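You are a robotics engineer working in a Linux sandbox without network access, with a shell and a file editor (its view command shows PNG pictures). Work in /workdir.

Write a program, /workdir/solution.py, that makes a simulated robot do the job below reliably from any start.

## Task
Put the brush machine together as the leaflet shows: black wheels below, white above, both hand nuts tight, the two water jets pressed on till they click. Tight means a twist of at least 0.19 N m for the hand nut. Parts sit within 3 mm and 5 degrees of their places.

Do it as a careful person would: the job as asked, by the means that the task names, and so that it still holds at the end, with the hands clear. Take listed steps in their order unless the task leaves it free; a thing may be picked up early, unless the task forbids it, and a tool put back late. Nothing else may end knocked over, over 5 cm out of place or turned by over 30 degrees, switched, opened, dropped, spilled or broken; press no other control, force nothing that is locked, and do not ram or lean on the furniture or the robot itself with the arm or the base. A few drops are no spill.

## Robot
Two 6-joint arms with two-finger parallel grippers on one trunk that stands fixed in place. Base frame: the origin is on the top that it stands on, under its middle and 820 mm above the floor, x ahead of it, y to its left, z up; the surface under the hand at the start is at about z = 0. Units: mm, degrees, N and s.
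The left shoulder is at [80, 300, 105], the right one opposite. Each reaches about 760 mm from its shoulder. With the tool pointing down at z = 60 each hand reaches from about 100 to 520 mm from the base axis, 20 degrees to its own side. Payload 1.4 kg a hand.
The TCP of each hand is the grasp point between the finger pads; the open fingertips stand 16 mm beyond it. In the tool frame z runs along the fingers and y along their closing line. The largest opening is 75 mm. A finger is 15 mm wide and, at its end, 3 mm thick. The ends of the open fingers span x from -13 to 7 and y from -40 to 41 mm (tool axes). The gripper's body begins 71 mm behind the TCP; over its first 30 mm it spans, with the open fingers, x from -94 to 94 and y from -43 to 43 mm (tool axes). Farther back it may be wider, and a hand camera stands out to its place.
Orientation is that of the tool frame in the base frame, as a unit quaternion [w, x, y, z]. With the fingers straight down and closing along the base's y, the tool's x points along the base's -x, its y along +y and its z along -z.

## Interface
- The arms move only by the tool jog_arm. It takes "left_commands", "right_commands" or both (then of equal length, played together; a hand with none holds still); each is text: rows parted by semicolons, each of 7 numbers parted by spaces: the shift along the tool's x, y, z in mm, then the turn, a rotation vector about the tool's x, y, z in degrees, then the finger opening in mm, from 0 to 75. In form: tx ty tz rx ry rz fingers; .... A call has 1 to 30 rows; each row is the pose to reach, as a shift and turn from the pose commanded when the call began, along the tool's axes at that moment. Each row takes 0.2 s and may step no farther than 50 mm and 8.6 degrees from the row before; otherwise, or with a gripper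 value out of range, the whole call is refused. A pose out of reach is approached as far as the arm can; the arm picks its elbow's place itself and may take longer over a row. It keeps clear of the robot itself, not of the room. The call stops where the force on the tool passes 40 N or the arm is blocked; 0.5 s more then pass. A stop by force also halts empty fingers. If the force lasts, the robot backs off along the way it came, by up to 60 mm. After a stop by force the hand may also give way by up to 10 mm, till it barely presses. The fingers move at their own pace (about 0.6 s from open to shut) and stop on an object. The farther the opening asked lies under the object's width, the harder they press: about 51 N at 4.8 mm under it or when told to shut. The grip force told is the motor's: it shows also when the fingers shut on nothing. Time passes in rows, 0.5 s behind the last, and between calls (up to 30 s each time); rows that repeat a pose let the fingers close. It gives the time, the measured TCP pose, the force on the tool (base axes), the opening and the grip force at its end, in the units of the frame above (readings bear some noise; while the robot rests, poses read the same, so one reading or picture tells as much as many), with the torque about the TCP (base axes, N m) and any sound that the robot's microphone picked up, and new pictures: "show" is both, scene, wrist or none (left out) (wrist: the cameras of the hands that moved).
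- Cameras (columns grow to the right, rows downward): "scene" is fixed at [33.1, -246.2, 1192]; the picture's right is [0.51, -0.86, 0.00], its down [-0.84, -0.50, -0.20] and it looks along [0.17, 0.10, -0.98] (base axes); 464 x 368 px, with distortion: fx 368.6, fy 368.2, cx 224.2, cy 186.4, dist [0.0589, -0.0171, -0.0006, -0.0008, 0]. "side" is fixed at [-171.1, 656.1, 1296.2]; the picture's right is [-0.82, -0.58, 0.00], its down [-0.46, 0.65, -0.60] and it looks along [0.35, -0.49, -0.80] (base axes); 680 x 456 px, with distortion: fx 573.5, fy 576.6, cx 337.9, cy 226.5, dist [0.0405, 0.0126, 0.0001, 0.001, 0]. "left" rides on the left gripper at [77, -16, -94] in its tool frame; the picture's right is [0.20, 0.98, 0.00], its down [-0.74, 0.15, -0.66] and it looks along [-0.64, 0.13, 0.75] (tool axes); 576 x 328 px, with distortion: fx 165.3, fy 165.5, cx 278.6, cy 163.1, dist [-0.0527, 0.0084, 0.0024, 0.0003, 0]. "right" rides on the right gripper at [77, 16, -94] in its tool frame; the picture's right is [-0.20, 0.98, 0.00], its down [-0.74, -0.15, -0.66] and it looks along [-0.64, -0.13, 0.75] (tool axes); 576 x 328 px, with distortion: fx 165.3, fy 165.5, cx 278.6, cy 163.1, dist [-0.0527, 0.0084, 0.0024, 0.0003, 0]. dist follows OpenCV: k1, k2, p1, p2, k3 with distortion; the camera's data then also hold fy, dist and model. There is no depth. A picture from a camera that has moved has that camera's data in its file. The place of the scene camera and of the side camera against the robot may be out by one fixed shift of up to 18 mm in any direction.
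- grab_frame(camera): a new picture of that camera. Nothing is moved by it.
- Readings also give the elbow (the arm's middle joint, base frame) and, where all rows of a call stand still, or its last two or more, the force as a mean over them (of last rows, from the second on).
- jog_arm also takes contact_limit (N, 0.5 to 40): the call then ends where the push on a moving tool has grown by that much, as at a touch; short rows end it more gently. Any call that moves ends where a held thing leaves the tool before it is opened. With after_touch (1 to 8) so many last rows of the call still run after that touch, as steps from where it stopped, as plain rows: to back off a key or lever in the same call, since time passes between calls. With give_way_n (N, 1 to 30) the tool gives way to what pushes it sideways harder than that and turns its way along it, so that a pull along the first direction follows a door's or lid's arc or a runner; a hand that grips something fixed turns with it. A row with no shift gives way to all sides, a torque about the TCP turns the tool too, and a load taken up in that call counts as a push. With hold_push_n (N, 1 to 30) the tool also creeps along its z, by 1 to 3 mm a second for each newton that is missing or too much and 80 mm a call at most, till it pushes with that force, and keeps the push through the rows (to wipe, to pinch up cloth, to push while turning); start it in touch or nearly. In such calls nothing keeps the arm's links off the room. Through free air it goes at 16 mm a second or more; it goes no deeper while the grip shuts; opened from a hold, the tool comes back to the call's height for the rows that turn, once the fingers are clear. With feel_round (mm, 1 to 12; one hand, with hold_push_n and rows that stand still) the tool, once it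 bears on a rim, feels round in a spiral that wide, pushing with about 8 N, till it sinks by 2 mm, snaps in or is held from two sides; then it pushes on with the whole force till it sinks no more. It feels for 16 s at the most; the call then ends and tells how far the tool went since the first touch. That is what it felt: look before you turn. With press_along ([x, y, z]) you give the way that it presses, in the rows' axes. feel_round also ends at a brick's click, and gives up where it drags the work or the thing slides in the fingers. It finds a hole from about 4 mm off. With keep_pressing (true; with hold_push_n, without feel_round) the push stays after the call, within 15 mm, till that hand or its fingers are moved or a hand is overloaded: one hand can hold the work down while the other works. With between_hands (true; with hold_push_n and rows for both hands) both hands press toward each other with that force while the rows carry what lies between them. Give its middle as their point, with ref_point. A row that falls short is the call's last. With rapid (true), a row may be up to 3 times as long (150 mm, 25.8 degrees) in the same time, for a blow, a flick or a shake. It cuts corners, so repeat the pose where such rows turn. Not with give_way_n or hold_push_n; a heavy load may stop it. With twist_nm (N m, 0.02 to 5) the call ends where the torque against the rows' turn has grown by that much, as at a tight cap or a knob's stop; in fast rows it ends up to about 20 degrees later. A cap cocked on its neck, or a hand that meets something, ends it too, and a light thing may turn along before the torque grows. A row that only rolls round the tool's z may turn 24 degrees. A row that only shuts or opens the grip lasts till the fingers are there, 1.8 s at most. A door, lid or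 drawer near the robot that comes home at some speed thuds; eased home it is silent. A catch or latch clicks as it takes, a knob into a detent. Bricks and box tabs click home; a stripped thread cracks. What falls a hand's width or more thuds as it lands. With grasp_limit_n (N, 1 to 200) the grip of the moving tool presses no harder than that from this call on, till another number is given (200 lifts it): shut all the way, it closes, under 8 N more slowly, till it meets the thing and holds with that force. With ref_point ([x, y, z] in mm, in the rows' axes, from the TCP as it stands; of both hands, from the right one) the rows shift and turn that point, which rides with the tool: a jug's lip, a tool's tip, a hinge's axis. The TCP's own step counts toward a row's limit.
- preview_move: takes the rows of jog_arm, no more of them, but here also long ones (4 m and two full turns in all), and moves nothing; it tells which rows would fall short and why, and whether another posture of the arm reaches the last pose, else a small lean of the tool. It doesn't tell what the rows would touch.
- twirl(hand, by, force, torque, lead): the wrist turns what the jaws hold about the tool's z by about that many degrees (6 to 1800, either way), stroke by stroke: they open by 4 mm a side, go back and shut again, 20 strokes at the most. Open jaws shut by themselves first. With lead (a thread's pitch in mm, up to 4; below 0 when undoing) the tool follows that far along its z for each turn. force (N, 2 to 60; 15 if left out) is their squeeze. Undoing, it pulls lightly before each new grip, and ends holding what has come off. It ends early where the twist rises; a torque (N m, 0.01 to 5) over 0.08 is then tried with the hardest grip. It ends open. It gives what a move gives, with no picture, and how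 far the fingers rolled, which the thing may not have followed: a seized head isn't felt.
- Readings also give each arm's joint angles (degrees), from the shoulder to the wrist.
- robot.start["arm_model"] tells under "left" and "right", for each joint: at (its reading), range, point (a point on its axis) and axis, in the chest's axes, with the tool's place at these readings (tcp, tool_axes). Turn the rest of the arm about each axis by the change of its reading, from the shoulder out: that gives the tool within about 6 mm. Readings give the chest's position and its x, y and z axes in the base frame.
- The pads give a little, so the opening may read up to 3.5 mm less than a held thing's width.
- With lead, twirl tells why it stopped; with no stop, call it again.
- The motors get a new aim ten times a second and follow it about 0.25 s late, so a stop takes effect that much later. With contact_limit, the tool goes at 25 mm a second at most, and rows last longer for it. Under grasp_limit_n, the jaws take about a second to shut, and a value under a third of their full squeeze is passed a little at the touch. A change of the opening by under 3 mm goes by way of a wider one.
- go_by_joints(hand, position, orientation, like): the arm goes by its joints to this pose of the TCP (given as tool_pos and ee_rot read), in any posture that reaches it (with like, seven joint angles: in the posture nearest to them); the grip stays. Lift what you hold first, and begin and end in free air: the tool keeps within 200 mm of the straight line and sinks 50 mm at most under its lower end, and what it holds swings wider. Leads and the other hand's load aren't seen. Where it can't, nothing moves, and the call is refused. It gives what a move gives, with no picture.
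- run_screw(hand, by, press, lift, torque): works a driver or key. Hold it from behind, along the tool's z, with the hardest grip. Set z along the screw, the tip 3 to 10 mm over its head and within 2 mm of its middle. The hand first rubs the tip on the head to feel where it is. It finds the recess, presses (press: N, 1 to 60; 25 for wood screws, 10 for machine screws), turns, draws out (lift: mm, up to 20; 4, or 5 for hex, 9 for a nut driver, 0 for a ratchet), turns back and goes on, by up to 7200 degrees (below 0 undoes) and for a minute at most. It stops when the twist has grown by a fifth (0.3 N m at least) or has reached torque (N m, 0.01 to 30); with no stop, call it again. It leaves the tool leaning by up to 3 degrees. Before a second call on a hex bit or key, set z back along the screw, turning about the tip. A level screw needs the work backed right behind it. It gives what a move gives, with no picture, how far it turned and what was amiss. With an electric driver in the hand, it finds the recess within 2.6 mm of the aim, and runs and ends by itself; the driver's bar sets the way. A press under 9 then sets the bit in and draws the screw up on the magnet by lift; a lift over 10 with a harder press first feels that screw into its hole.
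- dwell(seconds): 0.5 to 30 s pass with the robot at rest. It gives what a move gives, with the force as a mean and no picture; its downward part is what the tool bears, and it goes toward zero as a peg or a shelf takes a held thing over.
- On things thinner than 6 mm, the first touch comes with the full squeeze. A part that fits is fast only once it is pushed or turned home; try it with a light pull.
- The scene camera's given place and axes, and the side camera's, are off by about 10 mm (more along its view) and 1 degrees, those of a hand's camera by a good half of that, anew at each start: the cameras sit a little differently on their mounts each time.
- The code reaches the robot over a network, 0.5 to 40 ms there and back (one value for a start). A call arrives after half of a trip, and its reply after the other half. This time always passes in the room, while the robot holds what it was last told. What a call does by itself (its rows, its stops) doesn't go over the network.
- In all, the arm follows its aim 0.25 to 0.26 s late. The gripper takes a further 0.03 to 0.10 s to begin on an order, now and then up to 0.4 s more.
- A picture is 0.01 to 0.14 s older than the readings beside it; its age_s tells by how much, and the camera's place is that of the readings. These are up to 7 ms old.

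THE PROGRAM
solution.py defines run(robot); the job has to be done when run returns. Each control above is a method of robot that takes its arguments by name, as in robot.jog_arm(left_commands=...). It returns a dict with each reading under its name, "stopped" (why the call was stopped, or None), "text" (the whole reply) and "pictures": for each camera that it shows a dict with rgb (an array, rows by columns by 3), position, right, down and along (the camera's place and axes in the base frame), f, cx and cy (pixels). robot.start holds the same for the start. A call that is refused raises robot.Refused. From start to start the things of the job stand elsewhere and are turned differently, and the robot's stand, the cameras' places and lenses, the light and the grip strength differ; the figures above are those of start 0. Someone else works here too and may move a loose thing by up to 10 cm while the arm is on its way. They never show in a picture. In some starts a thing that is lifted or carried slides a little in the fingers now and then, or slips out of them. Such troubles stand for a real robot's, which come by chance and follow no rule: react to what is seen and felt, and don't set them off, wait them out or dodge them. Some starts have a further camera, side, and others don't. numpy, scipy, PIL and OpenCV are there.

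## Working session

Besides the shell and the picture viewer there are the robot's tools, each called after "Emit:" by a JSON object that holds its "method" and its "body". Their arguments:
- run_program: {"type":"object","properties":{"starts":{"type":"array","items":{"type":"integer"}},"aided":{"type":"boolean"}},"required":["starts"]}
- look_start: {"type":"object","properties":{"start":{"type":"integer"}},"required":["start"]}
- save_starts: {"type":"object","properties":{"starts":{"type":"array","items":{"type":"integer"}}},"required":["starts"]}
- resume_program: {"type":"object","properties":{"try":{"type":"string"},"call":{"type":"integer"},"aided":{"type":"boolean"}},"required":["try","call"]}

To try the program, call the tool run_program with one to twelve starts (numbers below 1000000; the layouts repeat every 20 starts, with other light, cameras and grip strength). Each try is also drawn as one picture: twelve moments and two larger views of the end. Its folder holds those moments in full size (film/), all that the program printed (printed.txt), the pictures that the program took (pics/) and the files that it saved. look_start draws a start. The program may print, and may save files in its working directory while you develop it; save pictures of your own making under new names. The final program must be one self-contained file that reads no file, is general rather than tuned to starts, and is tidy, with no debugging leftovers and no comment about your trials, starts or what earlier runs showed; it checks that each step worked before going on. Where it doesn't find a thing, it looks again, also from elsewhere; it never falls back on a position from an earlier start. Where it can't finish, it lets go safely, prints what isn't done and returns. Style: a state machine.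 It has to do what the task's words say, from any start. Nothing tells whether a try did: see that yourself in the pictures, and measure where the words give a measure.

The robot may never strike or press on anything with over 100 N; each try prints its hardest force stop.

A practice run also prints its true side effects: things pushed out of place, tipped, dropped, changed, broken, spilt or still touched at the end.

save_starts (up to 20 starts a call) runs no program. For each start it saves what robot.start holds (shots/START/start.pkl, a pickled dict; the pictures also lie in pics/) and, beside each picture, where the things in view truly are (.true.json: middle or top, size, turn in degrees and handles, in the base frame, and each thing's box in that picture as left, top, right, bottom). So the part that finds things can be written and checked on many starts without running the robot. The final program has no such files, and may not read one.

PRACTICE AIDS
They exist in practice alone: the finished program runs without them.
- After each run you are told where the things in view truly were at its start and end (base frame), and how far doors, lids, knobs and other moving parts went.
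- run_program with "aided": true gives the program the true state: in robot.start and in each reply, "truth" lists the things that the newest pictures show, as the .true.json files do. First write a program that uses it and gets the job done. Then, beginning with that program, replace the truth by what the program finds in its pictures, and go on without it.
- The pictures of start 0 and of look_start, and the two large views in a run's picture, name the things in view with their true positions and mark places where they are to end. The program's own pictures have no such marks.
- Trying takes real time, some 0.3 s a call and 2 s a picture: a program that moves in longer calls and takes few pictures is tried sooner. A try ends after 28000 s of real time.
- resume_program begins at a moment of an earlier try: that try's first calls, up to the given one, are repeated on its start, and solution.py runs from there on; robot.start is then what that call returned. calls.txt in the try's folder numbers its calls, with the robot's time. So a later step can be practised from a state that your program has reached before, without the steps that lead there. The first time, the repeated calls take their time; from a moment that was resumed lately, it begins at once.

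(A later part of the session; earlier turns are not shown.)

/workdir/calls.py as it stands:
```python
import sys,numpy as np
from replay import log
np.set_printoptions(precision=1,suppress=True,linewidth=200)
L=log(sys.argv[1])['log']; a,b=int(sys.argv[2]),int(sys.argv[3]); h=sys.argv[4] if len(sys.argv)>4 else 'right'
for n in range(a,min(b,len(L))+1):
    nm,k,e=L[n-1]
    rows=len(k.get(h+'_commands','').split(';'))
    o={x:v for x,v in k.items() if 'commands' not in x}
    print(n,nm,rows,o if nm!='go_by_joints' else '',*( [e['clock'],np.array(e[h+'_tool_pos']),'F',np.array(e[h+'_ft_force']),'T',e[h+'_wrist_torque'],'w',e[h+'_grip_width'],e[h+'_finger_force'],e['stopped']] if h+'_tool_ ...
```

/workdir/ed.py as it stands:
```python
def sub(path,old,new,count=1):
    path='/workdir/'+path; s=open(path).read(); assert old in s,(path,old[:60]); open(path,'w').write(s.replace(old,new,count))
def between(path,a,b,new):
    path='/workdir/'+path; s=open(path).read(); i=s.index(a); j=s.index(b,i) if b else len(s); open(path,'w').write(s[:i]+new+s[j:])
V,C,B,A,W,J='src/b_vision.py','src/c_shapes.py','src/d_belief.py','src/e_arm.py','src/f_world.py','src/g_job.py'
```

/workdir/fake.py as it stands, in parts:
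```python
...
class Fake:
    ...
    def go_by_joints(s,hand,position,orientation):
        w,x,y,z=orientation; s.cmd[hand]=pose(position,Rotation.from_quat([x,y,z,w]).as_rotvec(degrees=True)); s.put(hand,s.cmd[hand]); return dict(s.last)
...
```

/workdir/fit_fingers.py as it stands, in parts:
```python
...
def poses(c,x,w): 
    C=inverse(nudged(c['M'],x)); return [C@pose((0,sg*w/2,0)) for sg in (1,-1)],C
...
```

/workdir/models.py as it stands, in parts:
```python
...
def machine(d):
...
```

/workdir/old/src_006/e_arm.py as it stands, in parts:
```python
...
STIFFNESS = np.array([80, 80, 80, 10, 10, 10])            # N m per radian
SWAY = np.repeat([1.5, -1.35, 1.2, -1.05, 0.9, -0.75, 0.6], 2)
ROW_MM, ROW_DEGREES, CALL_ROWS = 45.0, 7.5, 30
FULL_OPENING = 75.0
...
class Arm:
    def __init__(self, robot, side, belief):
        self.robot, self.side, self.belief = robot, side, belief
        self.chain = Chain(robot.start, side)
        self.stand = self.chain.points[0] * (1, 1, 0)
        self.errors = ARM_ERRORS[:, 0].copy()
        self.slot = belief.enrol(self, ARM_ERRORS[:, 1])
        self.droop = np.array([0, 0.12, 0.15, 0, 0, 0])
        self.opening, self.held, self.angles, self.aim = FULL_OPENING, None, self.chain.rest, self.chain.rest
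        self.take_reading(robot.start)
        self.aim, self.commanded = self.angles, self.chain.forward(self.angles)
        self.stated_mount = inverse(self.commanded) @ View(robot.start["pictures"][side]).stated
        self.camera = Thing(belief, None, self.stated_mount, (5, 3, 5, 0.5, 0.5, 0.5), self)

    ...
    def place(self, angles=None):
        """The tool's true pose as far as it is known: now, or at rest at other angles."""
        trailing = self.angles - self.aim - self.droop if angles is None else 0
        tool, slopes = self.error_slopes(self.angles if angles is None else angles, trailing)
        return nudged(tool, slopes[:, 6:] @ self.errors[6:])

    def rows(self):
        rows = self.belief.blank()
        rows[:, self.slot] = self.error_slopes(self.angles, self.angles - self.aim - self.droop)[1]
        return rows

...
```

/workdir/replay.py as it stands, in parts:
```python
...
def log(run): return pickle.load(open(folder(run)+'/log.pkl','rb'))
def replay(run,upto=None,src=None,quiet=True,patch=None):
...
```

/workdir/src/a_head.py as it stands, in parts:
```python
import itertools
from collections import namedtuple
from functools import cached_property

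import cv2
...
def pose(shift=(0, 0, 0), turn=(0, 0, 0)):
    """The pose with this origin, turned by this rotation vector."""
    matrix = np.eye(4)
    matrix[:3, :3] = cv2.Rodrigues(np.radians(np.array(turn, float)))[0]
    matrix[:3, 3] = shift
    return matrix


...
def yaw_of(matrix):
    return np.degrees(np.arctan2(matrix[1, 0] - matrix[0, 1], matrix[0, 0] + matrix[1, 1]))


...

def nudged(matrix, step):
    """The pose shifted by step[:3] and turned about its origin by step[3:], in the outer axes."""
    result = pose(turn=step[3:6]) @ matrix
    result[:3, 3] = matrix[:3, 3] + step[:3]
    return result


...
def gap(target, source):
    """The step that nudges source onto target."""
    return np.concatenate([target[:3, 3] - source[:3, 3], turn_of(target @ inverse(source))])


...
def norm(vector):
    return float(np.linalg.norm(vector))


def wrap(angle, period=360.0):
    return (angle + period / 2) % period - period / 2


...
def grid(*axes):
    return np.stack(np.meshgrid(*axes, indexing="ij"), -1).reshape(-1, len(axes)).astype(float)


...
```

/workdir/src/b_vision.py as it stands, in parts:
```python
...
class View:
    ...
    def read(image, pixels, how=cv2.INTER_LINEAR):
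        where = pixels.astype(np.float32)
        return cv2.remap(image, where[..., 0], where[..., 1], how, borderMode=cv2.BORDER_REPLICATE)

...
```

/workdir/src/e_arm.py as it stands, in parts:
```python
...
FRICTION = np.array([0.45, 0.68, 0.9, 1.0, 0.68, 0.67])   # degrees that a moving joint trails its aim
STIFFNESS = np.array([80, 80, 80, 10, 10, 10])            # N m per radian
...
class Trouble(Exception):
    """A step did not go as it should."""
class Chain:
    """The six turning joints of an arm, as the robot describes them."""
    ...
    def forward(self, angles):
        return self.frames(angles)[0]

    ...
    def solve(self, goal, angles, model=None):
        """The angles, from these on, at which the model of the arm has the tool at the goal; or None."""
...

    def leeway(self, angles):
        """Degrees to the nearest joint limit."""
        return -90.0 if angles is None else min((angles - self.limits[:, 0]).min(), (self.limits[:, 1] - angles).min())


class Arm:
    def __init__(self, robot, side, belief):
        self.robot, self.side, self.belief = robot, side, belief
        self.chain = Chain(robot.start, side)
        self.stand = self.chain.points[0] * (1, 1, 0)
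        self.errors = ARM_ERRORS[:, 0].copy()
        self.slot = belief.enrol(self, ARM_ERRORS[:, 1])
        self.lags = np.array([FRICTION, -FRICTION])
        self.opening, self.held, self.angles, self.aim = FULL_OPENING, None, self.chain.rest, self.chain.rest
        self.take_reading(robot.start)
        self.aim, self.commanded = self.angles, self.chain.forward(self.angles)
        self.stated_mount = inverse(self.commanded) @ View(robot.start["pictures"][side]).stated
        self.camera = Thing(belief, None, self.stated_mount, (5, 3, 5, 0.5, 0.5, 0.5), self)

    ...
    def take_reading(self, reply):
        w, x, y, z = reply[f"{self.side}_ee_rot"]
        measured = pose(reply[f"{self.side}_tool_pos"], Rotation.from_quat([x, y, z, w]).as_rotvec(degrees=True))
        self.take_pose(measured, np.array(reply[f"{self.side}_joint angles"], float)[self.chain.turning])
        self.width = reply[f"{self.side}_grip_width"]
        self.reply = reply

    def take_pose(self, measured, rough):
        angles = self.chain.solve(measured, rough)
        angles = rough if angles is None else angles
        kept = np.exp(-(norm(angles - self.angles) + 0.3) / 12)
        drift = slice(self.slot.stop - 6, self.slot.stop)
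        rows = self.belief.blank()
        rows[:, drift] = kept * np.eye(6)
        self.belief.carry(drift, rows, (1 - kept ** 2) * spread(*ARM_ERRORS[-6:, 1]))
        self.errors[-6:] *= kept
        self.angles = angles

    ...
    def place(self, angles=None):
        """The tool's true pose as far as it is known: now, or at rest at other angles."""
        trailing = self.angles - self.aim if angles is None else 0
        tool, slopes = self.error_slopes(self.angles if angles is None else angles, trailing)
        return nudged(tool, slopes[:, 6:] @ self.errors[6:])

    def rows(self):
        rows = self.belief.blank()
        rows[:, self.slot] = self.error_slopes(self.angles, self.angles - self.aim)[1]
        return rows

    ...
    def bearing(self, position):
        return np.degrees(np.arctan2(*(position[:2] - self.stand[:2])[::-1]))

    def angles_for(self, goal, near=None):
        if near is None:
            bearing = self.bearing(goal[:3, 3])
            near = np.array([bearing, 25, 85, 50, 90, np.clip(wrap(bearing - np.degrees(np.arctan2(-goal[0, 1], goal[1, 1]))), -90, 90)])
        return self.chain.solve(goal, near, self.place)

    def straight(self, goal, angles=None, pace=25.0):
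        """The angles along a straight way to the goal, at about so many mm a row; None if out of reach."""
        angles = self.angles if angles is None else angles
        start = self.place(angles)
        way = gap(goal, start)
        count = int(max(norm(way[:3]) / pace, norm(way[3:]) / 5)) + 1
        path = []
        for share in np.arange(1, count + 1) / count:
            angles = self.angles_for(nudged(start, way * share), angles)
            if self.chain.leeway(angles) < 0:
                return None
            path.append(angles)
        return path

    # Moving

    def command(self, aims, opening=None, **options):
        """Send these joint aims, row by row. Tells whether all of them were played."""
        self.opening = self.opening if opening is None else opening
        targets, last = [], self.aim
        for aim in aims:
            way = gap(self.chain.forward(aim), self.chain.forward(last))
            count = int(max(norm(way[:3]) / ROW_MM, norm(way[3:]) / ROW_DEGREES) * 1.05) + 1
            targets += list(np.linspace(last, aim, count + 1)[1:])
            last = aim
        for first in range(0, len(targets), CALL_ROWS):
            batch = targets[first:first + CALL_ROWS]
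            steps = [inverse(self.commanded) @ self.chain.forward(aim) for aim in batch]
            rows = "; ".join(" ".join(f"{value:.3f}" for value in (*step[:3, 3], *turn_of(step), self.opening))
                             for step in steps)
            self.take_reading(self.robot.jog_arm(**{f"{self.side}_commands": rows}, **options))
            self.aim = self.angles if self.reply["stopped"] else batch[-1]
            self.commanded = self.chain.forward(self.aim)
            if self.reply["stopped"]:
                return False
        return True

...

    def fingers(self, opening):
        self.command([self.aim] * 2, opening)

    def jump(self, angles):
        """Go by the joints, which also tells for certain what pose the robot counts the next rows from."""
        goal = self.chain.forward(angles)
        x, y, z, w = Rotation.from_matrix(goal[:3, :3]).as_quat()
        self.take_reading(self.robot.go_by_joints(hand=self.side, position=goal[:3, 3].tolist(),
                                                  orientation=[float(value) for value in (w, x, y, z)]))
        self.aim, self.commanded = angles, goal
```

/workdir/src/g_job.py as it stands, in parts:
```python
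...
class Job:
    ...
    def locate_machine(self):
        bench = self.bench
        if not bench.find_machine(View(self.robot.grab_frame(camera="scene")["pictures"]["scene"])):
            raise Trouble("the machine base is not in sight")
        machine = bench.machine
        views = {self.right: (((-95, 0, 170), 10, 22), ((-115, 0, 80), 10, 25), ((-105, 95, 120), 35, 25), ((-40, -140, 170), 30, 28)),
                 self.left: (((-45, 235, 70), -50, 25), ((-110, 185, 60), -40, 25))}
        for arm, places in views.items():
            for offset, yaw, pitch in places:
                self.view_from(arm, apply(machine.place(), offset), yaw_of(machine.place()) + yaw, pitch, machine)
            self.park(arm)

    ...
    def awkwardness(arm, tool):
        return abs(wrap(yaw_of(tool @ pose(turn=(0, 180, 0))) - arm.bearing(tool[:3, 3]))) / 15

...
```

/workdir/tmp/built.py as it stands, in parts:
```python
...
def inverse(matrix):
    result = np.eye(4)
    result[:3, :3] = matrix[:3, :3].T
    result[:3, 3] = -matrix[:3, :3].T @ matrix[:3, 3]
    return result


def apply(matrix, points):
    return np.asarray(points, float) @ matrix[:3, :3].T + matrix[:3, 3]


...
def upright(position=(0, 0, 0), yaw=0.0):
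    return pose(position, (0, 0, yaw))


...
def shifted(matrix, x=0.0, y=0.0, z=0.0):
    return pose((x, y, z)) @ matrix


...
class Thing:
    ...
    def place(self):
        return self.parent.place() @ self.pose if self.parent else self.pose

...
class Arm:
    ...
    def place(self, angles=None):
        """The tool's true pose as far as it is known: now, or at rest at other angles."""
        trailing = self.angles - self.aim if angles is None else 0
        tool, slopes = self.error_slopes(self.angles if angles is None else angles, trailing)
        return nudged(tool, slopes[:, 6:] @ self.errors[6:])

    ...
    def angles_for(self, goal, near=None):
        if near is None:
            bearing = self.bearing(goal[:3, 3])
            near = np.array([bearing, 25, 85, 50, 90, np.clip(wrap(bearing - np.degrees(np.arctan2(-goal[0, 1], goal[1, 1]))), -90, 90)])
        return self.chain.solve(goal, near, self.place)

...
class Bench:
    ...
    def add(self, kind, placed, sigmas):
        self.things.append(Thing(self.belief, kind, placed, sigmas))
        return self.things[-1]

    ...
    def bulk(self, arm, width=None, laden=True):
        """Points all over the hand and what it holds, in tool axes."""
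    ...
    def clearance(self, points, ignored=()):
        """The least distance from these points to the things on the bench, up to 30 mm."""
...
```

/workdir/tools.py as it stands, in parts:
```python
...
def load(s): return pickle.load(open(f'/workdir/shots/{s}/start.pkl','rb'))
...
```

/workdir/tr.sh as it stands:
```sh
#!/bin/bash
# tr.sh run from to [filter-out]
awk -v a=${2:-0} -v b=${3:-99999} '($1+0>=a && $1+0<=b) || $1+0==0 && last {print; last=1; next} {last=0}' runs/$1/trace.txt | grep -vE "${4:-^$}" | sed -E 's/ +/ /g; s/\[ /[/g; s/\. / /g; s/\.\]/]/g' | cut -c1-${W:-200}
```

```bash
cd /workdir && python3 calls.py 007_start9 79 86 right "black" | cut -c1-330; python3 replay.py 007_start9 64,79 "scale=2" ; ls runs/007_start9 runs/007_start9/film
```

```text
79 grab_frame 1 {'camera': 'right'} ('black br', [326.0, 402.0, 29.0], -90.0, 0) ('black br', [356.0, -241.0, 234.0], -142.0, 2)
80 jog_arm 9 {} 132.3 [ 351.5 -242.3  268. ] F [1.7 0.5 6.3] T [-0.06, 0.21, -0.04] w 31.9 49.8 None ('black br', [326.0, 402.0, 29.0], -90.0, 0) ('black br', [357.0, -241.0, 229.0], -142.0, 2)
81 jog_arm 25 {} 137.9 [ 351.1 -242.8  267.3] F [-2.5  0.2 -1.3] T [-0.03, 0.08, 0.04] w 31.9 50.3 None ('black br', [326.0, 402.0, 29.0], -90.0, 0) ('black br', [357.0, -241.0, 228.0], -142.0, 2)
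82 jog_arm 25 {} 143.5 [ 351.1 -242.7  260.9] F [0.9 0.3 1.3] T [-0.03, -0.01, 0.03] w 31.9 49.5 None ('black br', [326.0, 402.0, 29.0], -90.0, 0) ('black br', [356.0, -241.0, 221.0], -142.0, 3)
83 jog_arm 23 {'contact_limit': 15} 146.6 [ 348.5 -241.6  244.4] F [-4.4 -0.5 -2.5] T [-0.04, 0.01, 0.0] w 31.9 49.7 stopped in row 12 (right hand): the force on the tool changed by as much as was asked; the commanded pose now lies on the row's line, as far along as the tool got ('black br', [326.0, 402.0, 29.0], -90.0, 0) ('bla
84 jog_arm 25 {} 152.1 [ 351.3 -241.5  239. ] F [-1.5 -1.5 -0.1] T [0.05, -0.11, 0.06] w 31.9 50.0 None ('black br', [326.0, 402.0, 29.0], -90.0, 0) ('black br', [355.0, -241.0, 200.0], -142.0, 6)
85 jog_arm 25 {} 157.7 [ 351.  -242.2  237.5] F [1.1 1.3 3.8] T [-0.01, -0.01, -0.01] w 31.9 49.5 None ('black br', [326.0, 402.0, 29.0], -90.0, 0) ('black br', [355.0, -241.0, 198.0], -142.0, 6)
86 jog_arm 25 {} 163.3 [ 350.6 -241.9  234.8] F [-1.4  0.   1.8] T [-0.04, -0.07, 0.06] w 31.9 50.1 None ('black br', [326.0, 402.0, 29.0], -90.0, 0) ('black br', [355.0, -241.0, 196.0], -142.0, 5)
runs/007_start9:
calls.txt
film
film.png
log.pkl
pics
printed.txt
solution.py
trace.txt

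runs/007_start9/film:
00_0s.png
01_15s.png
02_30s.png
03_35s.png
04_46s.png
05_61s.png
06_80s.png
07_102s.png
08_114s.png
09_129s.png
10_147s.png
11_163s.png
```

View /workdir/tmp/v.png

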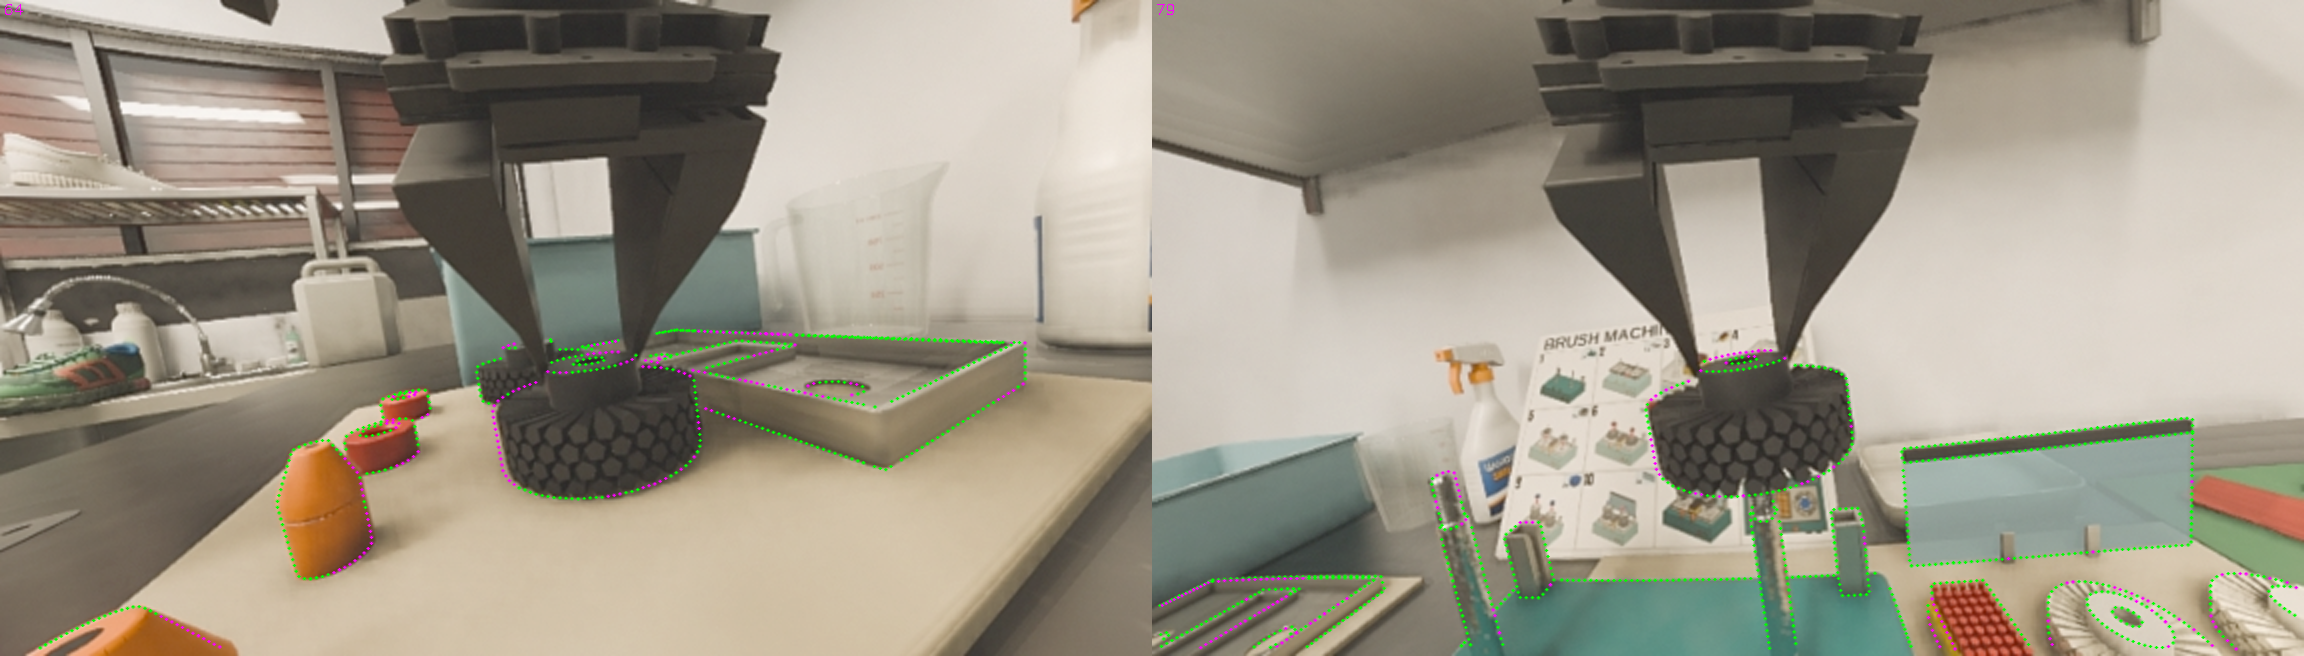

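```bash
cd /workdir && cat > jr.py <<'E'
import sys,numpy as np
from replay import log
exec(open('src/a_head.py').read()); exec(open('src/b_vision.py').read()); exec(open('src/c_shapes.py').read()); exec(open('src/d_belief.py').read()); exec(open('src/e_arm.py').read())
np.set_printoptions(precision=2,suppress=True,linewidth=200)
for run in ('007_start1','007_start8','007_start3','006_start1'):
    L=log(run)
    for h in ('left','right'):
        ch=Chain(L['start'],h); D=[];Q=[]; last=None
        for nm,k,e in L['log']:
            if h+'_tool_pos' not in e or not (h+'_commands' in k): continue
            w,x,y,z=e[h+'_ee_rot']; M=pose(e[h+'_tool_pos'],Rotation.from_quat([x,y,z,w]).as_rotvec(degrees=True))
            q=np.array(e[h+'_joint angles'])[ch.turning]; D.append(gap(M,ch.forward(q))); Q.append(q)
        D=np.array(D);Q=np.array(Q)
        X=np.c_[np.ones(len(Q)),np.sin(np.radians(Q)),np.cos(np.radians(Q[:,:3]))]
        R=D-X@np.linalg.lstsq(X,D,rcond=None)[0]
        print(run,h,len(D),'mean',D.mean(0),'std',D.std(0),'res',R.std(0))
print(ch.limits.T, L['log'][5][2]['right_ee_rot'],L['log'][5][2]['right_tool_pos'],L['log'][5][2]['right_joint angles'])
for run in ('007_start2','007_start8','006_start4'):
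    L=log(run); last={}
    P=[(t['name'],np.array(t['centre'])) for t in L['start']['truth']]
    seen=set()
    for n,(nm,k,e) in enumerate(L['log'],1):
        if 'right_tool_pos' in e: tp=e['left_tool_pos'],e['right_tool_pos']
        for t in e.get('truth') or []:
            key=(t['name'],tuple(np.round(np.array(t['centre'])/15)))
            if min([norm(c-t['centre']) for a,c in P if a==t['name']] or [0])>15 and t['centre'][2]<32 and key not in seen:
                seen.add(key); print(run,n,nm,e.get('clock'),t['name'],t['centre'],t['yaw'],t['tilt'],'from',min([c for a,c in P if a==t['name']],key=lambda c:norm(c-t['centre'])),tp)
E
python3 jr.py
```

```text
007_start1 left 42 mean [-0.1  -0.   -0.01 -0.02  0.01 -0.02] std [0.24 0.24 0.28 0.06 0.06 0.06] res [0.23 0.2  0.26 0.05 0.05 0.06]
007_start1 right 45 mean [-0.15 -0.08  0.04  0.01 -0.    0.01] std [0.22 0.22 0.26 0.05 0.05 0.05] res [0.19 0.2  0.25 0.04 0.04 0.04]
007_start8 left 38 mean [-0.06 -0.01  0.07 -0.   -0.01  0.  ] std [0.22 0.22 0.32 0.06 0.06 0.07] res [0.17 0.21 0.31 0.05 0.05 0.07]
007_start8 right 17 mean [-0.05 -0.05 -0.1  -0.    0.01 -0.02] std [0.18 0.23 0.24 0.05 0.07 0.05] res [0.16 0.14 0.15 0.04 0.06 0.04]
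007_start3 left 14 mean [-0.01  0.07 -0.11 -0.02 -0.02 -0.  ] std [0.14 0.14 0.32 0.06 0.05 0.07] res [0.06 0.05 0.15 0.02 0.02 0.05]
007_start3 right 92 mean [ 0.09 -0.04 -0.07 -0.01  0.01 -0.01] std [0.21 0.21 0.26 0.05 0.06 0.06] res [0.21 0.21 0.24 0.05 0.06 0.05]
006_start1 left 27 mean [-0.04 -0.09 -0.08 -0.01  0.01 -0.01] std [0.22 0.24 0.25 0.05 0.06 0.07] res [0.19 0.21 0.23 0.05 0.04 0.06]
006_start1 right 64 mean [-0.2  -0.02 -0.01 -0.01 -0.   -0.01] std [0.22 0.18 0.23 0.06 0.07 0.05] res [0.2  0.16 0.21 0.06 0.06 0.05]Traceback (most recent call last):
  File "/workdir/jr.py", line 17, in <module>
    print(ch.limits.T, L['log'][5][2]['right_ee_rot'],L['log'][5][2]['right_tool_pos'],L['log'][5][2]['right_joint angles'])
                       ~~~~~~~~~~~~~~^^^^^^^^^^^^^^^^
KeyError: 'right_ee_rot'
```

```bash
cd /workdir && cat runs/007_start2/printed.txt | tail -30 | cut -c1-400; ./tr.sh 007_start2 48 70 "find|move" | tail -12; sed -n 50,58p runs/007_start2/calls.txt | cut -c1-200
```

```text
solution.py", line 1433, in g
    r=f(s,*a,**k)
  File "solution.py", line 1277, in pick
    raise Trouble(f"the {kind.name} is not where it was")
<run_path>.Trouble: the hand nut is not where it was

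 b=j.bench; arm=fetch(j,step); grasp=inverse(arm.held.pose)
 ~~~~~^^^^^^^^
 File "solution.py", line 1466, in fetch
 j.pick(arm,part,grasp)
 ~~~~~~^^^^^^^^^^^^^^^^
 File "solution.py", line 1433, in g
 r=f(s,*a,**k)
 File "solution.py", line 1277, in pick
 raise Trouble(f"the {kind.name} is not where it was")
<run_path>.Trouble: the hand nut is not where it was

55 95 cpu 13
50 83.2 s grab_frame
51 87.3 s jog_arm
52 87.3 s grab_frame
53 90.9 s jog_arm
54 94.9 s jog_arm
55 94.9 s grab_frame
```

```bash
cd /workdir && sed -i 's/^print(ch.limits.T.*/print(ch.limits.T)/; s/^for run in (.007_start1.,.007_start8.*/for run in ("007_start1",):/' jr.py && python3 jr.py | cut -c1-260
```

```text
007_start1 left 42 mean [-0.1  -0.   -0.01 -0.02  0.01 -0.02] std [0.24 0.24 0.28 0.06 0.06 0.06] res [0.23 0.2  0.26 0.05 0.05 0.06]
007_start1 right 45 mean [-0.15 -0.08  0.04  0.01 -0.    0.01] std [0.22 0.22 0.26 0.05 0.05 0.05] res [0.19 0.2  0.25 0.04 0.04 0.04]
[[-148.  -88.    2.  -88.    2. -118.]
 [ 173.  118.  175.   88.  178.  118.]]
007_start2 54 jog_arm 94.9 hand nut [335.0, -520.0, 23.0] -80.0 0 from [ 267. -556.   23.] ([326.0, 408.1, 222.8], [271.6, -461.1, 56.1])
007_start8 85 jog_arm 145.9 spacer ring [320.0, 365.0, 19.0] -89.0 0 from [284. 393.  19.] ([278.6, 323.2, 64.7], [328.1, -413.8, 227.1])
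006_start4 56 jog_arm 102.0 splash pan [440.0, 305.0, 21.0] -90.0 0 from [443. 335.  21.] ([440.0, 354.8, 68.9], [340.0, -414.5, 232.3])
```

```bash
cd /workdir && cat > t1.py <<'E'
from replay import *
np.set_printoptions(precision=1,suppress=True,linewidth=200)
L=log('007_start9')['log']; print({k:v for k,v in L[82][2].items() if k not in('truth','pictures')})
G=replay('007_start14'); globals().update({k:v for k,v in G.items() if k not in('log','run')}); j=G['J']; b=j.bench; arm=j.left; part=arm.held
print(part.pose, arm.angles, part.place())
for x in (-130,-90,-50):
    for yaw in (90,-90):
        t=upright((*apply(b.machine.place(),(x,222,0))[:2],0),yaw)@inverse(part.pose)
        print(x,yaw,t[:3,3],j.awkwardness(arm,t),arm.angles_for(t),arm.angles_for(shifted(t,z=40)),b.clearance(apply(t,b.bulk(arm,67,False))))
E
python3 t1.py; sed -n '/def pick/,/def check_hold/p' old/src_006/g_job.py; grep -E "settle|move" runs/006_start1/trace.txt | head -40 | cut -c1-120
```

```text
{'stopped': "stopped in row 12 (right hand): the force on the tool changed by as much as was asked; the commanded pose now lies on the row's line, as far along as the tool got", 'clock': 146.6, 'left_tool_pos': [331.5, 420.8, 223.2], 'left_ee_rot': [0.272, -0.013, 0.962, -0.007], 'left_ft_force': [1.6, -0.2, 0.1], 'left_wrist_torque': [0.02, 0.0, 0.03], 'left_grip_width': 74.8, 'left_finger_force': 0.1, 'left_joint angles': [-29.0, -8.2, 0.0, 91.7, 68.4, 74.9, -23.7], 'left_elbow': [44.2, 293.0, 366.7], 'right_tool_pos': [348.5, -241.6, 244.4], 'right_ee_rot': [0.453, -0.109, 0.884, 0.04], 'right_ft_force': [-4.4, -0.5, -2.5], 'right_wrist_torque': [-0.04, 0.01, 0.0], 'right_grip_width': 31.9, 'right_finger_force': 49.7, 'right_joint angles': [11.5, -29.9, 0.0, 113.5, 42.2, 89.6, -2.3], 'right_elbow':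 [-49.0, -322.6, 335.5], "right joints allow a turn about the tool's z of": [120.0, -120.0], 'chest position': [-0.1, -0.1, 105.1], 'chest axes': [[1.0, 0.0, 0.0], [0.0, 1.0, 0.0], [0.0, 0.0, 1.0]], 'stopped in row 12 (right hand)': "the force on the tool changed by as much as was asked; the commanded pose now lies on the row's line, as far along as the tool got"}
[[-1.  -0.  -0.2  4. ]
 [-0.   1.  -0.   0.2]
 [ 0.2 -0.  -1.  21.6]
 [ 0.   0.   0.   1. ]] [-5.1 24.5 89.3 53.9 91.4 -2.3] [[  1.   -0.1   0.  444.7]
 [  0.1   1.   -0.  335.9]
 [ -0.    0.    1.   37.6]
 [  0.    0.    0.    1. ]]
-130 90 [228.3  49.1  21.9] 9.748598110303396 [ 55.   13.2 112.9  66.7  98.3 140.8] [ 54.9  10.6 106.6  75.6  98.3 140.7] 6.282556520528047
-130 -90 [228.2  51.9  21.9] 2.270710201314946 [ 56.1   8.5 118.5  42.2  81.8 322.3] [ 56.    5.7 112.1  51.4  81.8 322.2] 24.58559377085973
-90 90 [268.3  48.6  21.9] 9.36214698880397 [ 49.2  18.1 106.6  67.3  99.5 135.1] [ 49.2  15.6 100.3  75.9  99.5 135. ] -8.697180585093108
-90 -90 [268.2  51.5  21.9] 2.6585287043614985 [ 50.4  13.7 112.2  44.2  80.7 316.6] [ 50.3  11.  105.9  53.1  80.7 316.5] 24.612074571974787
-50 90 [308.3  48.2  21.9] 9.0321745169883 [ 44.3  23.5  99.   68.6 100.4 130.3] [ 44.3  21.3  92.7  77.1 100.4 130.2] -10.794974281385578
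-50 -90 [308.2  51.   21.9] 2.9889643350049293 [ 45.5  19.4 104.7  46.9  79.9 311.7] [ 45.4  17.   98.4  55.5  79.8 311.6] 24.638555373089844
    def pick(self, arm, part, grasp):
        bench, kind = self.bench, part.kind
        rise = kind.height - kind.grip_level + 14
        bench.travel(arm, shifted(part.place() @ grasp, z=rise + 10), kind.width + 16)
        arm.settle(shifted(part.place() @ grasp, z=rise), within=3)
        part.loosen(resting(kind, 2, 0))
        _, support = bench.look(arm, part)
        if support.get(part, 0) < SEEN:
            raise Trouble(f"the {kind.name} is not where it was")
        arm.settle(part.place() @ grasp, within=1.3)
        arm.fingers(0)
        if abs(arm.width - kind.width + 1.5) > 3:
            raise Trouble(f"the fingers did not close on the {kind.name}")
        level = inverse(arm.place()) @ part.place() @ upright(yaw=yaw_of(grasp @ pose(turn=(0, 180, 0))))
        part.hand_to(arm)
        arm.held = part
        part.pose[1, 3] = 0
        part.loosen((1.0, 0.3, 0.3, 0.3, 0.7, 1.0 if kind.symmetry else 0), level)
        bench.look(arm)
        arm.move(shifted(arm.place(), z=30), pace=10)

    def holding(self, arm, placed):
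        """The tool's pose that has the held part at this one."""
        return placed @ inverse(arm.held.pose)

    def turn_for(self, arm, placed, rise, ignored=()):
        """The held part's pose there, turned as suits the arm best."""
        part, bearing = arm.held, arm.bearing(placed[:3, 3])
        tools = [self.holding(arm, placed @ upright(yaw=yaw)) for yaw in np.arange(0, 360, part.kind.symmetry or 10)]
        options = [(abs(wrap(yaw_of(tool @ pose(turn=(0, 180, 0))) - bearing)) / 15, tool) for tool in tools]
        hand = self.bench.bulk(arm)[:-len(part.kind.points)]
        tool = self.best_of(arm, [option for option in options if option[0] < 6.5], hand, rise, ignored)
        if tool is None:
            raise Trouble(f"the {arm.side} arm cannot put the {part.kind.name} there")
        return tool @ part.pose

    def let_go(self, arm):
        part = arm.held
        part.hand_to(None)
        arm.held = None
        arm.fingers(min(part.kind.width + 16, FULL_OPENING))
        return part

    def set_down(self, arm):
        """Stand the held part on the table between the arms."""
        bench, part = self.bench, arm.held
        spot = upright((*apply(bench.machine.place(), (-130, 225, 0))[:2], TABLE), 90)
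        placed = self.turn_for(arm, spot, 40)
        bench.travel(arm, self.holding(arm, shifted(placed, z=45)))
        arm.settle(self.holding(arm, shifted(placed, z=12)), within=3)
        arm.move(self.holding(arm, shifted(placed, z=-2)), pace=4)
        self.let_go(arm)
        part.restart(upright((*part.pose[:2, 3], TABLE), yaw_of(part.pose)), resting(part.kind, 3))
        arm.move(shifted(arm.place(), z=part.kind.height - part.kind.grip_level + 30), pace=10)

    # Fitting

    def line_up(self, arm, seat, height):
        """Hold the part still at this height over its seat (machine axes), in line with it as the camera sees it."""
        bench, part = self.bench, arm.held
        for _ in range(4):
            arm.settle(self.holding(arm, shifted(bench.machine.place() @ seat, z=height)), within=0.8)
            bench.look(arm)
            miss = gap(shifted(bench.machine.place() @ seat, z=height), part.place())
            if norm(miss[:2]) < 0.8 and abs(miss[2]) < 2:
                break

    def height_over(self, arm, seat):
        return (inverse(self.bench.machine.place() @ seat) @ arm.held.place())[2, 3]

    def lower(self, arm, seat, height, pace=4, **options):
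        """Lower the part toward this height over its seat, and tell how far short of it it ends."""
        arm.move(self.holding(arm, shifted(self.bench.machine.place() @ seat, z=height)), pace=pace, **options)
        return self.height_over(arm, seat) - height

    def stir(self, arm, seat, height, radius):
        """Circle with the part, bearing down lightly, so that it finds its way."""
        centre = self.holding(arm, shifted(self.bench.machine.place() @ seat, z=height))
        path, angles = [], arm.angles
        for share in np.arange(1, 25) / 24:
            size = radius * min(3 * share, 1, 6 * (1 - share))
            angles = arm.angles_for(shifted(centre, size * np.cos(6 * np.pi * share), size * np.sin(6 * np.pi * share)), angles)
            path.append(angles)
        arm.follow(path)
        return self.height_over(arm, seat) - height

    def sink(self, arm, seat, height, **options):
        short = self.lower(arm, seat, height, **options)
        for radius in (2, 3.5, 5):
            if short < 3:
                return True
            target = max(height, height + short - 8)
            if self.stir(arm, seat, target, radius) < 3 and target > height:
                short = self.lower(arm, seat, height, **options)
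            else:
                short = self.height_over(arm, seat) - height
        return short < 3

    def bring(self, arm, step):
        """Carry the held part to just over the mouth of its guide. Gives its seat in the machine's axes."""
        bench, part = self.bench, arm.held
        mouth = step.mouth - step.seat[2]
        seat = inverse(bench.machine.place()) @ self.turn_for(arm, bench.machine.place() @ pose(step.seat), mouth + 20, [bench.machine])
        bench.travel(arm, self.holding(arm, shifted(bench.machine.place() @ seat, z=mouth + 25)))
        part.loosen((0.2, 0.2, 1.0, 0.2, 0.2, 0.2), inverse(arm.place()))
        self.line_up(arm, seat, mouth + 5)
        return seat, mouth

    def leave(self, arm, seat, mouth):
        part = self.let_go(arm)
        part.restart(pose(seat[:3, 3], (0, 0, yaw_of(inverse(self.bench.machine.place()) @ part.pose))), resting(part.kind, 0.5, 0.5), self.bench.machine)
        back = arm.place()[:3, 2] * (-1, -1, 0)
        arm.move(shifted(arm.place(), z=part.kind.height - part.kind.grip_level + 8), pace=8)
        arm.move(shifted(arm.place(), *(35 * back / norm(back))[:2], 10))

    def mount(self, arm, step):
        seat, mouth = self.bring(arm, step)
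        if not self.sink(arm, seat, max(mouth - 9, 0)):
            raise Trouble(f"the {step.kind.name} does not go on")
        if not self.sink(arm, seat, -1, pace=5, contact_limit=15):
            raise Trouble(f"the {step.kind.name} does not go down")
        self.leave(arm, seat, mouth)

grep: runs/006_start1/trace.txt: No such file or directory
```

```bash
cd /workdir && cp -r src old/src_007 && python3 - <<'E'
from ed import *
sub('src/a_head.py','from collections import namedtuple\n','from collections import namedtuple\nfrom enum import Enum, auto\n')
sub('src/a_head.py','def nudged(','''def heading(tool):
    """The yaw of a tool pose, as leaning counts it."""
    return yaw_of(tool @ pose(turn=(0, 180, 0)))


def nudged(''')
sub(A,'ROW_MM,','SWAY = np.repeat([1.5, -1.35, 1.2, -1.05, 0.9, -0.75, 0.6], 2)\nROW_MM,')
sub(A,'''    def leeway(self''','''    def refined(self, angles, tool):
        """The joints' coarse readings, brought into line with the finer reading of the tool's pose."""
        weights = np.array([1, 1, 1, 1.5, 1.5, 1.5])
        slope = self.jacobian(angles) * weights[:, None]
        return angles + np.linalg.solve(slope.T @ slope + np.eye(6), slope.T @ (gap(tool, self.forward(angles)) * weights))

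    def leeway(self''')
sub(A,'''        self.lags = np.array([FRICTION, -FRICTION])
''','''        self.droop = np.array([0, 0.12, 0.15, 0, 0, 0])
        self.heard, self.in_step = "", False
''')
sub(A,'''        self.width = reply[f"{self.side}_grip_width"]
        self.reply = reply
''','''        self.width = reply[f"{self.side}_grip_width"]
        self.heard += str(reply.get("heard") or "")
        self.reply = reply
''')
sub(A,'''        angles = self.chain.solve(measured, rough)
        angles = rough if angles is None else angles
''','''        angles = self.chain.refined(rough, measured)
''')
sub(A,'trailing = self.angles - self.aim if','trailing = self.angles - self.aim - self.droop if')
sub(A,'self.angles - self.aim)[1]','self.angles - self.aim - self.droop)[1]')
between(A,'    def angles_for','    def straight','''    def angles_for(self, goal, near=None):
        if near is None:
            bearing, (base, roll) = self.bearing(goal[:3, 3]), np.sign(self.chain.axes[[0, 5], 2])
            near = np.array([base * bearing, 25, 85, 50, 90, roll * np.clip(wrap(heading(goal) - bearing), -90, 90)])
        return self.chain.solve(goal, near, self.place)

    def way(self, goals):
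        """The angles that lead through these nearby poses."""
        path = [self.angles]
        for goal in goals:
            path.append(self.angles_for(goal, path[-1]))
            if self.chain.leeway(path[-1]) < 0:
                raise Trouble(f"the {self.side} arm cannot reach")
        return path[1:]

''')
between(A,'    def straight','    # Moving','')
between(A,'            self.aim = self.angles if','    def fingers','''            self.aim = self.angles - self.droop if self.reply["stopped"] else batch[-1]
            self.commanded = self.chain.forward(self.aim)
            if self.reply["stopped"]:
                self.in_step = False
                return False
        return True

    def follow(self, path, opening=None, push=0.0, sway=False, **limits):
        """Move through these angles, leading each joint by its friction, by the load and by a downward push.

        Swaying at the end, ever less and the joints against each other, leaves each at rest on its aim.
        """
        lift = np.degrees(0.001) * ((self.held.kind.weight if self.held else 0) - push)
        aims, last, lead = [], self.angles, np.zeros(6)
        for angles in path:
            step, last = angles - last, angles
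            lead = np.clip(lead + step / 0.15, -1, 1)
            jacobian = self.chain.jacobian(angles)
            rest = angles - self.droop + np.degrees(jacobian[2] * lift / STIFFNESS)
            aims.append(rest + FRICTION * lead)
        aims += aims[-1:] * (1 if np.abs(step).max() < 1.5 else 2)
        if sway:
            signs = min(grid(*[(1, -1)] * 6), key=lambda signs: norm(jacobian[:3] @ (signs * FRICTION)))
            aims += [rest + signs * FRICTION * share for share in (*SWAY, 0)]
        if not self.command(aims, opening, **limits) and not limits:
            raise Trouble(f"the {self.side} arm was stopped: {self.reply['stopped']}")

    def move(self, goal, pace=25.0, **options):
        """Go straight to the goal, at about so many mm a row. Tells the angles aimed at."""
        start = self.place(self.angles)
        step = gap(goal, start)
        count = int(max(norm(step[:3]) / pace, norm(step[3:]) / 5)) + 1
        path = self.way(nudged(start, step * (n + 1) / count) for n in range(count))
        self.follow(path, **options)
        return path[-1]

    def settle(self, goal, within=1.0, tries=3):
        """Come to rest at the goal, in free air, and learn how far the joints hang off their aims there."""
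        for _ in range(tries):
            angles = self.move(goal, pace=8, sway=True)
            miss = self.angles - angles
            self.droop = np.clip(self.droop + miss * np.where(np.abs(miss) > 0.35, 0.8, 0.5), -FRICTION, FRICTION)
            if norm(gap(goal, self.place())[:3]) < within:
                break

''')
between(A,'    def jump','','''    def synchronise(self):
        """Make certain, in free air, what pose the robot counts the next rows from."""
        goal, like = self.chain.forward(self.angles), np.zeros(len(self.reply[f"{self.side}_joint angles"]))
        like[self.chain.turning] = self.angles
        x, y, z, w = Rotation.from_matrix(goal[:3, :3]).as_quat().tolist()
        self.aim, self.commanded, self.in_step = self.angles, goal, True
        self.take_reading(self.robot.go_by_joints(hand=self.side, position=goal[:3, 3].tolist(),
                                                  orientation=[w, x, y, z], like=like.tolist()))


''')
E
python3 - <<'E'
import sys; sys.path.insert(0,'/workdir')
import numpy as np
from tools import load
G={}; exec(''.join(open('/workdir/src/'+f).read() for f in ('a_head.py','b_vision.py','c_shapes.py','d_belief.py','e_arm.py')),G); globals().update(G)
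np.set_printoptions(precision=2,suppress=True,linewidth=200)
s=load(3)
for h in ('left','right'):
    c=Chain(s,h); print(h,c.rest,c.axes,c.points,c.limits.T)
E
```

```text
left [ 0.61 24.9  73.91 81.46 89.36  0.88] [[ 0.    0.   -1.  ]
 [ 0.01  1.    0.  ]
 [ 0.01  1.    0.  ]
 [ 0.01  1.    0.  ]
 [ 1.   -0.01 -0.  ]
 [ 0.    0.01  1.  ]] [[ 60.  300.   64.1]
 [ 80.  299.8 105. ]
 [191.2 298.6 344.5]
 [442.5 295.9 366.2]
 [481.6 295.5 292.1]
 [441.9 295.5 256.9]] [[-148.  -88.    2.  -88.    2. -118.]
 [ 173.  118.  175.   88.  178.  118.]]
right [ 0.42 24.75 73.77 81.62 89.47  0.89] [[ 0.    0.    1.  ]
 [-0.01  1.    0.  ]
 [-0.01  1.    0.  ]
 [-0.01  1.    0.  ]
 [-1.   -0.01  0.  ]
 [-0.    0.01 -1.  ]] [[  60.  -300.    64.1]
 [  80.  -299.8  105. ]
 [ 190.5 -299.   344.8]
 [ 441.7 -297.1  367.8]
 [ 481.  -296.9  293.8]
 [ 441.4 -296.8  258.6]] [[-148.  -88.    2.  -88.    2. -118.]
 [ 173.  118.  175.   88.  178.  118.]]
```

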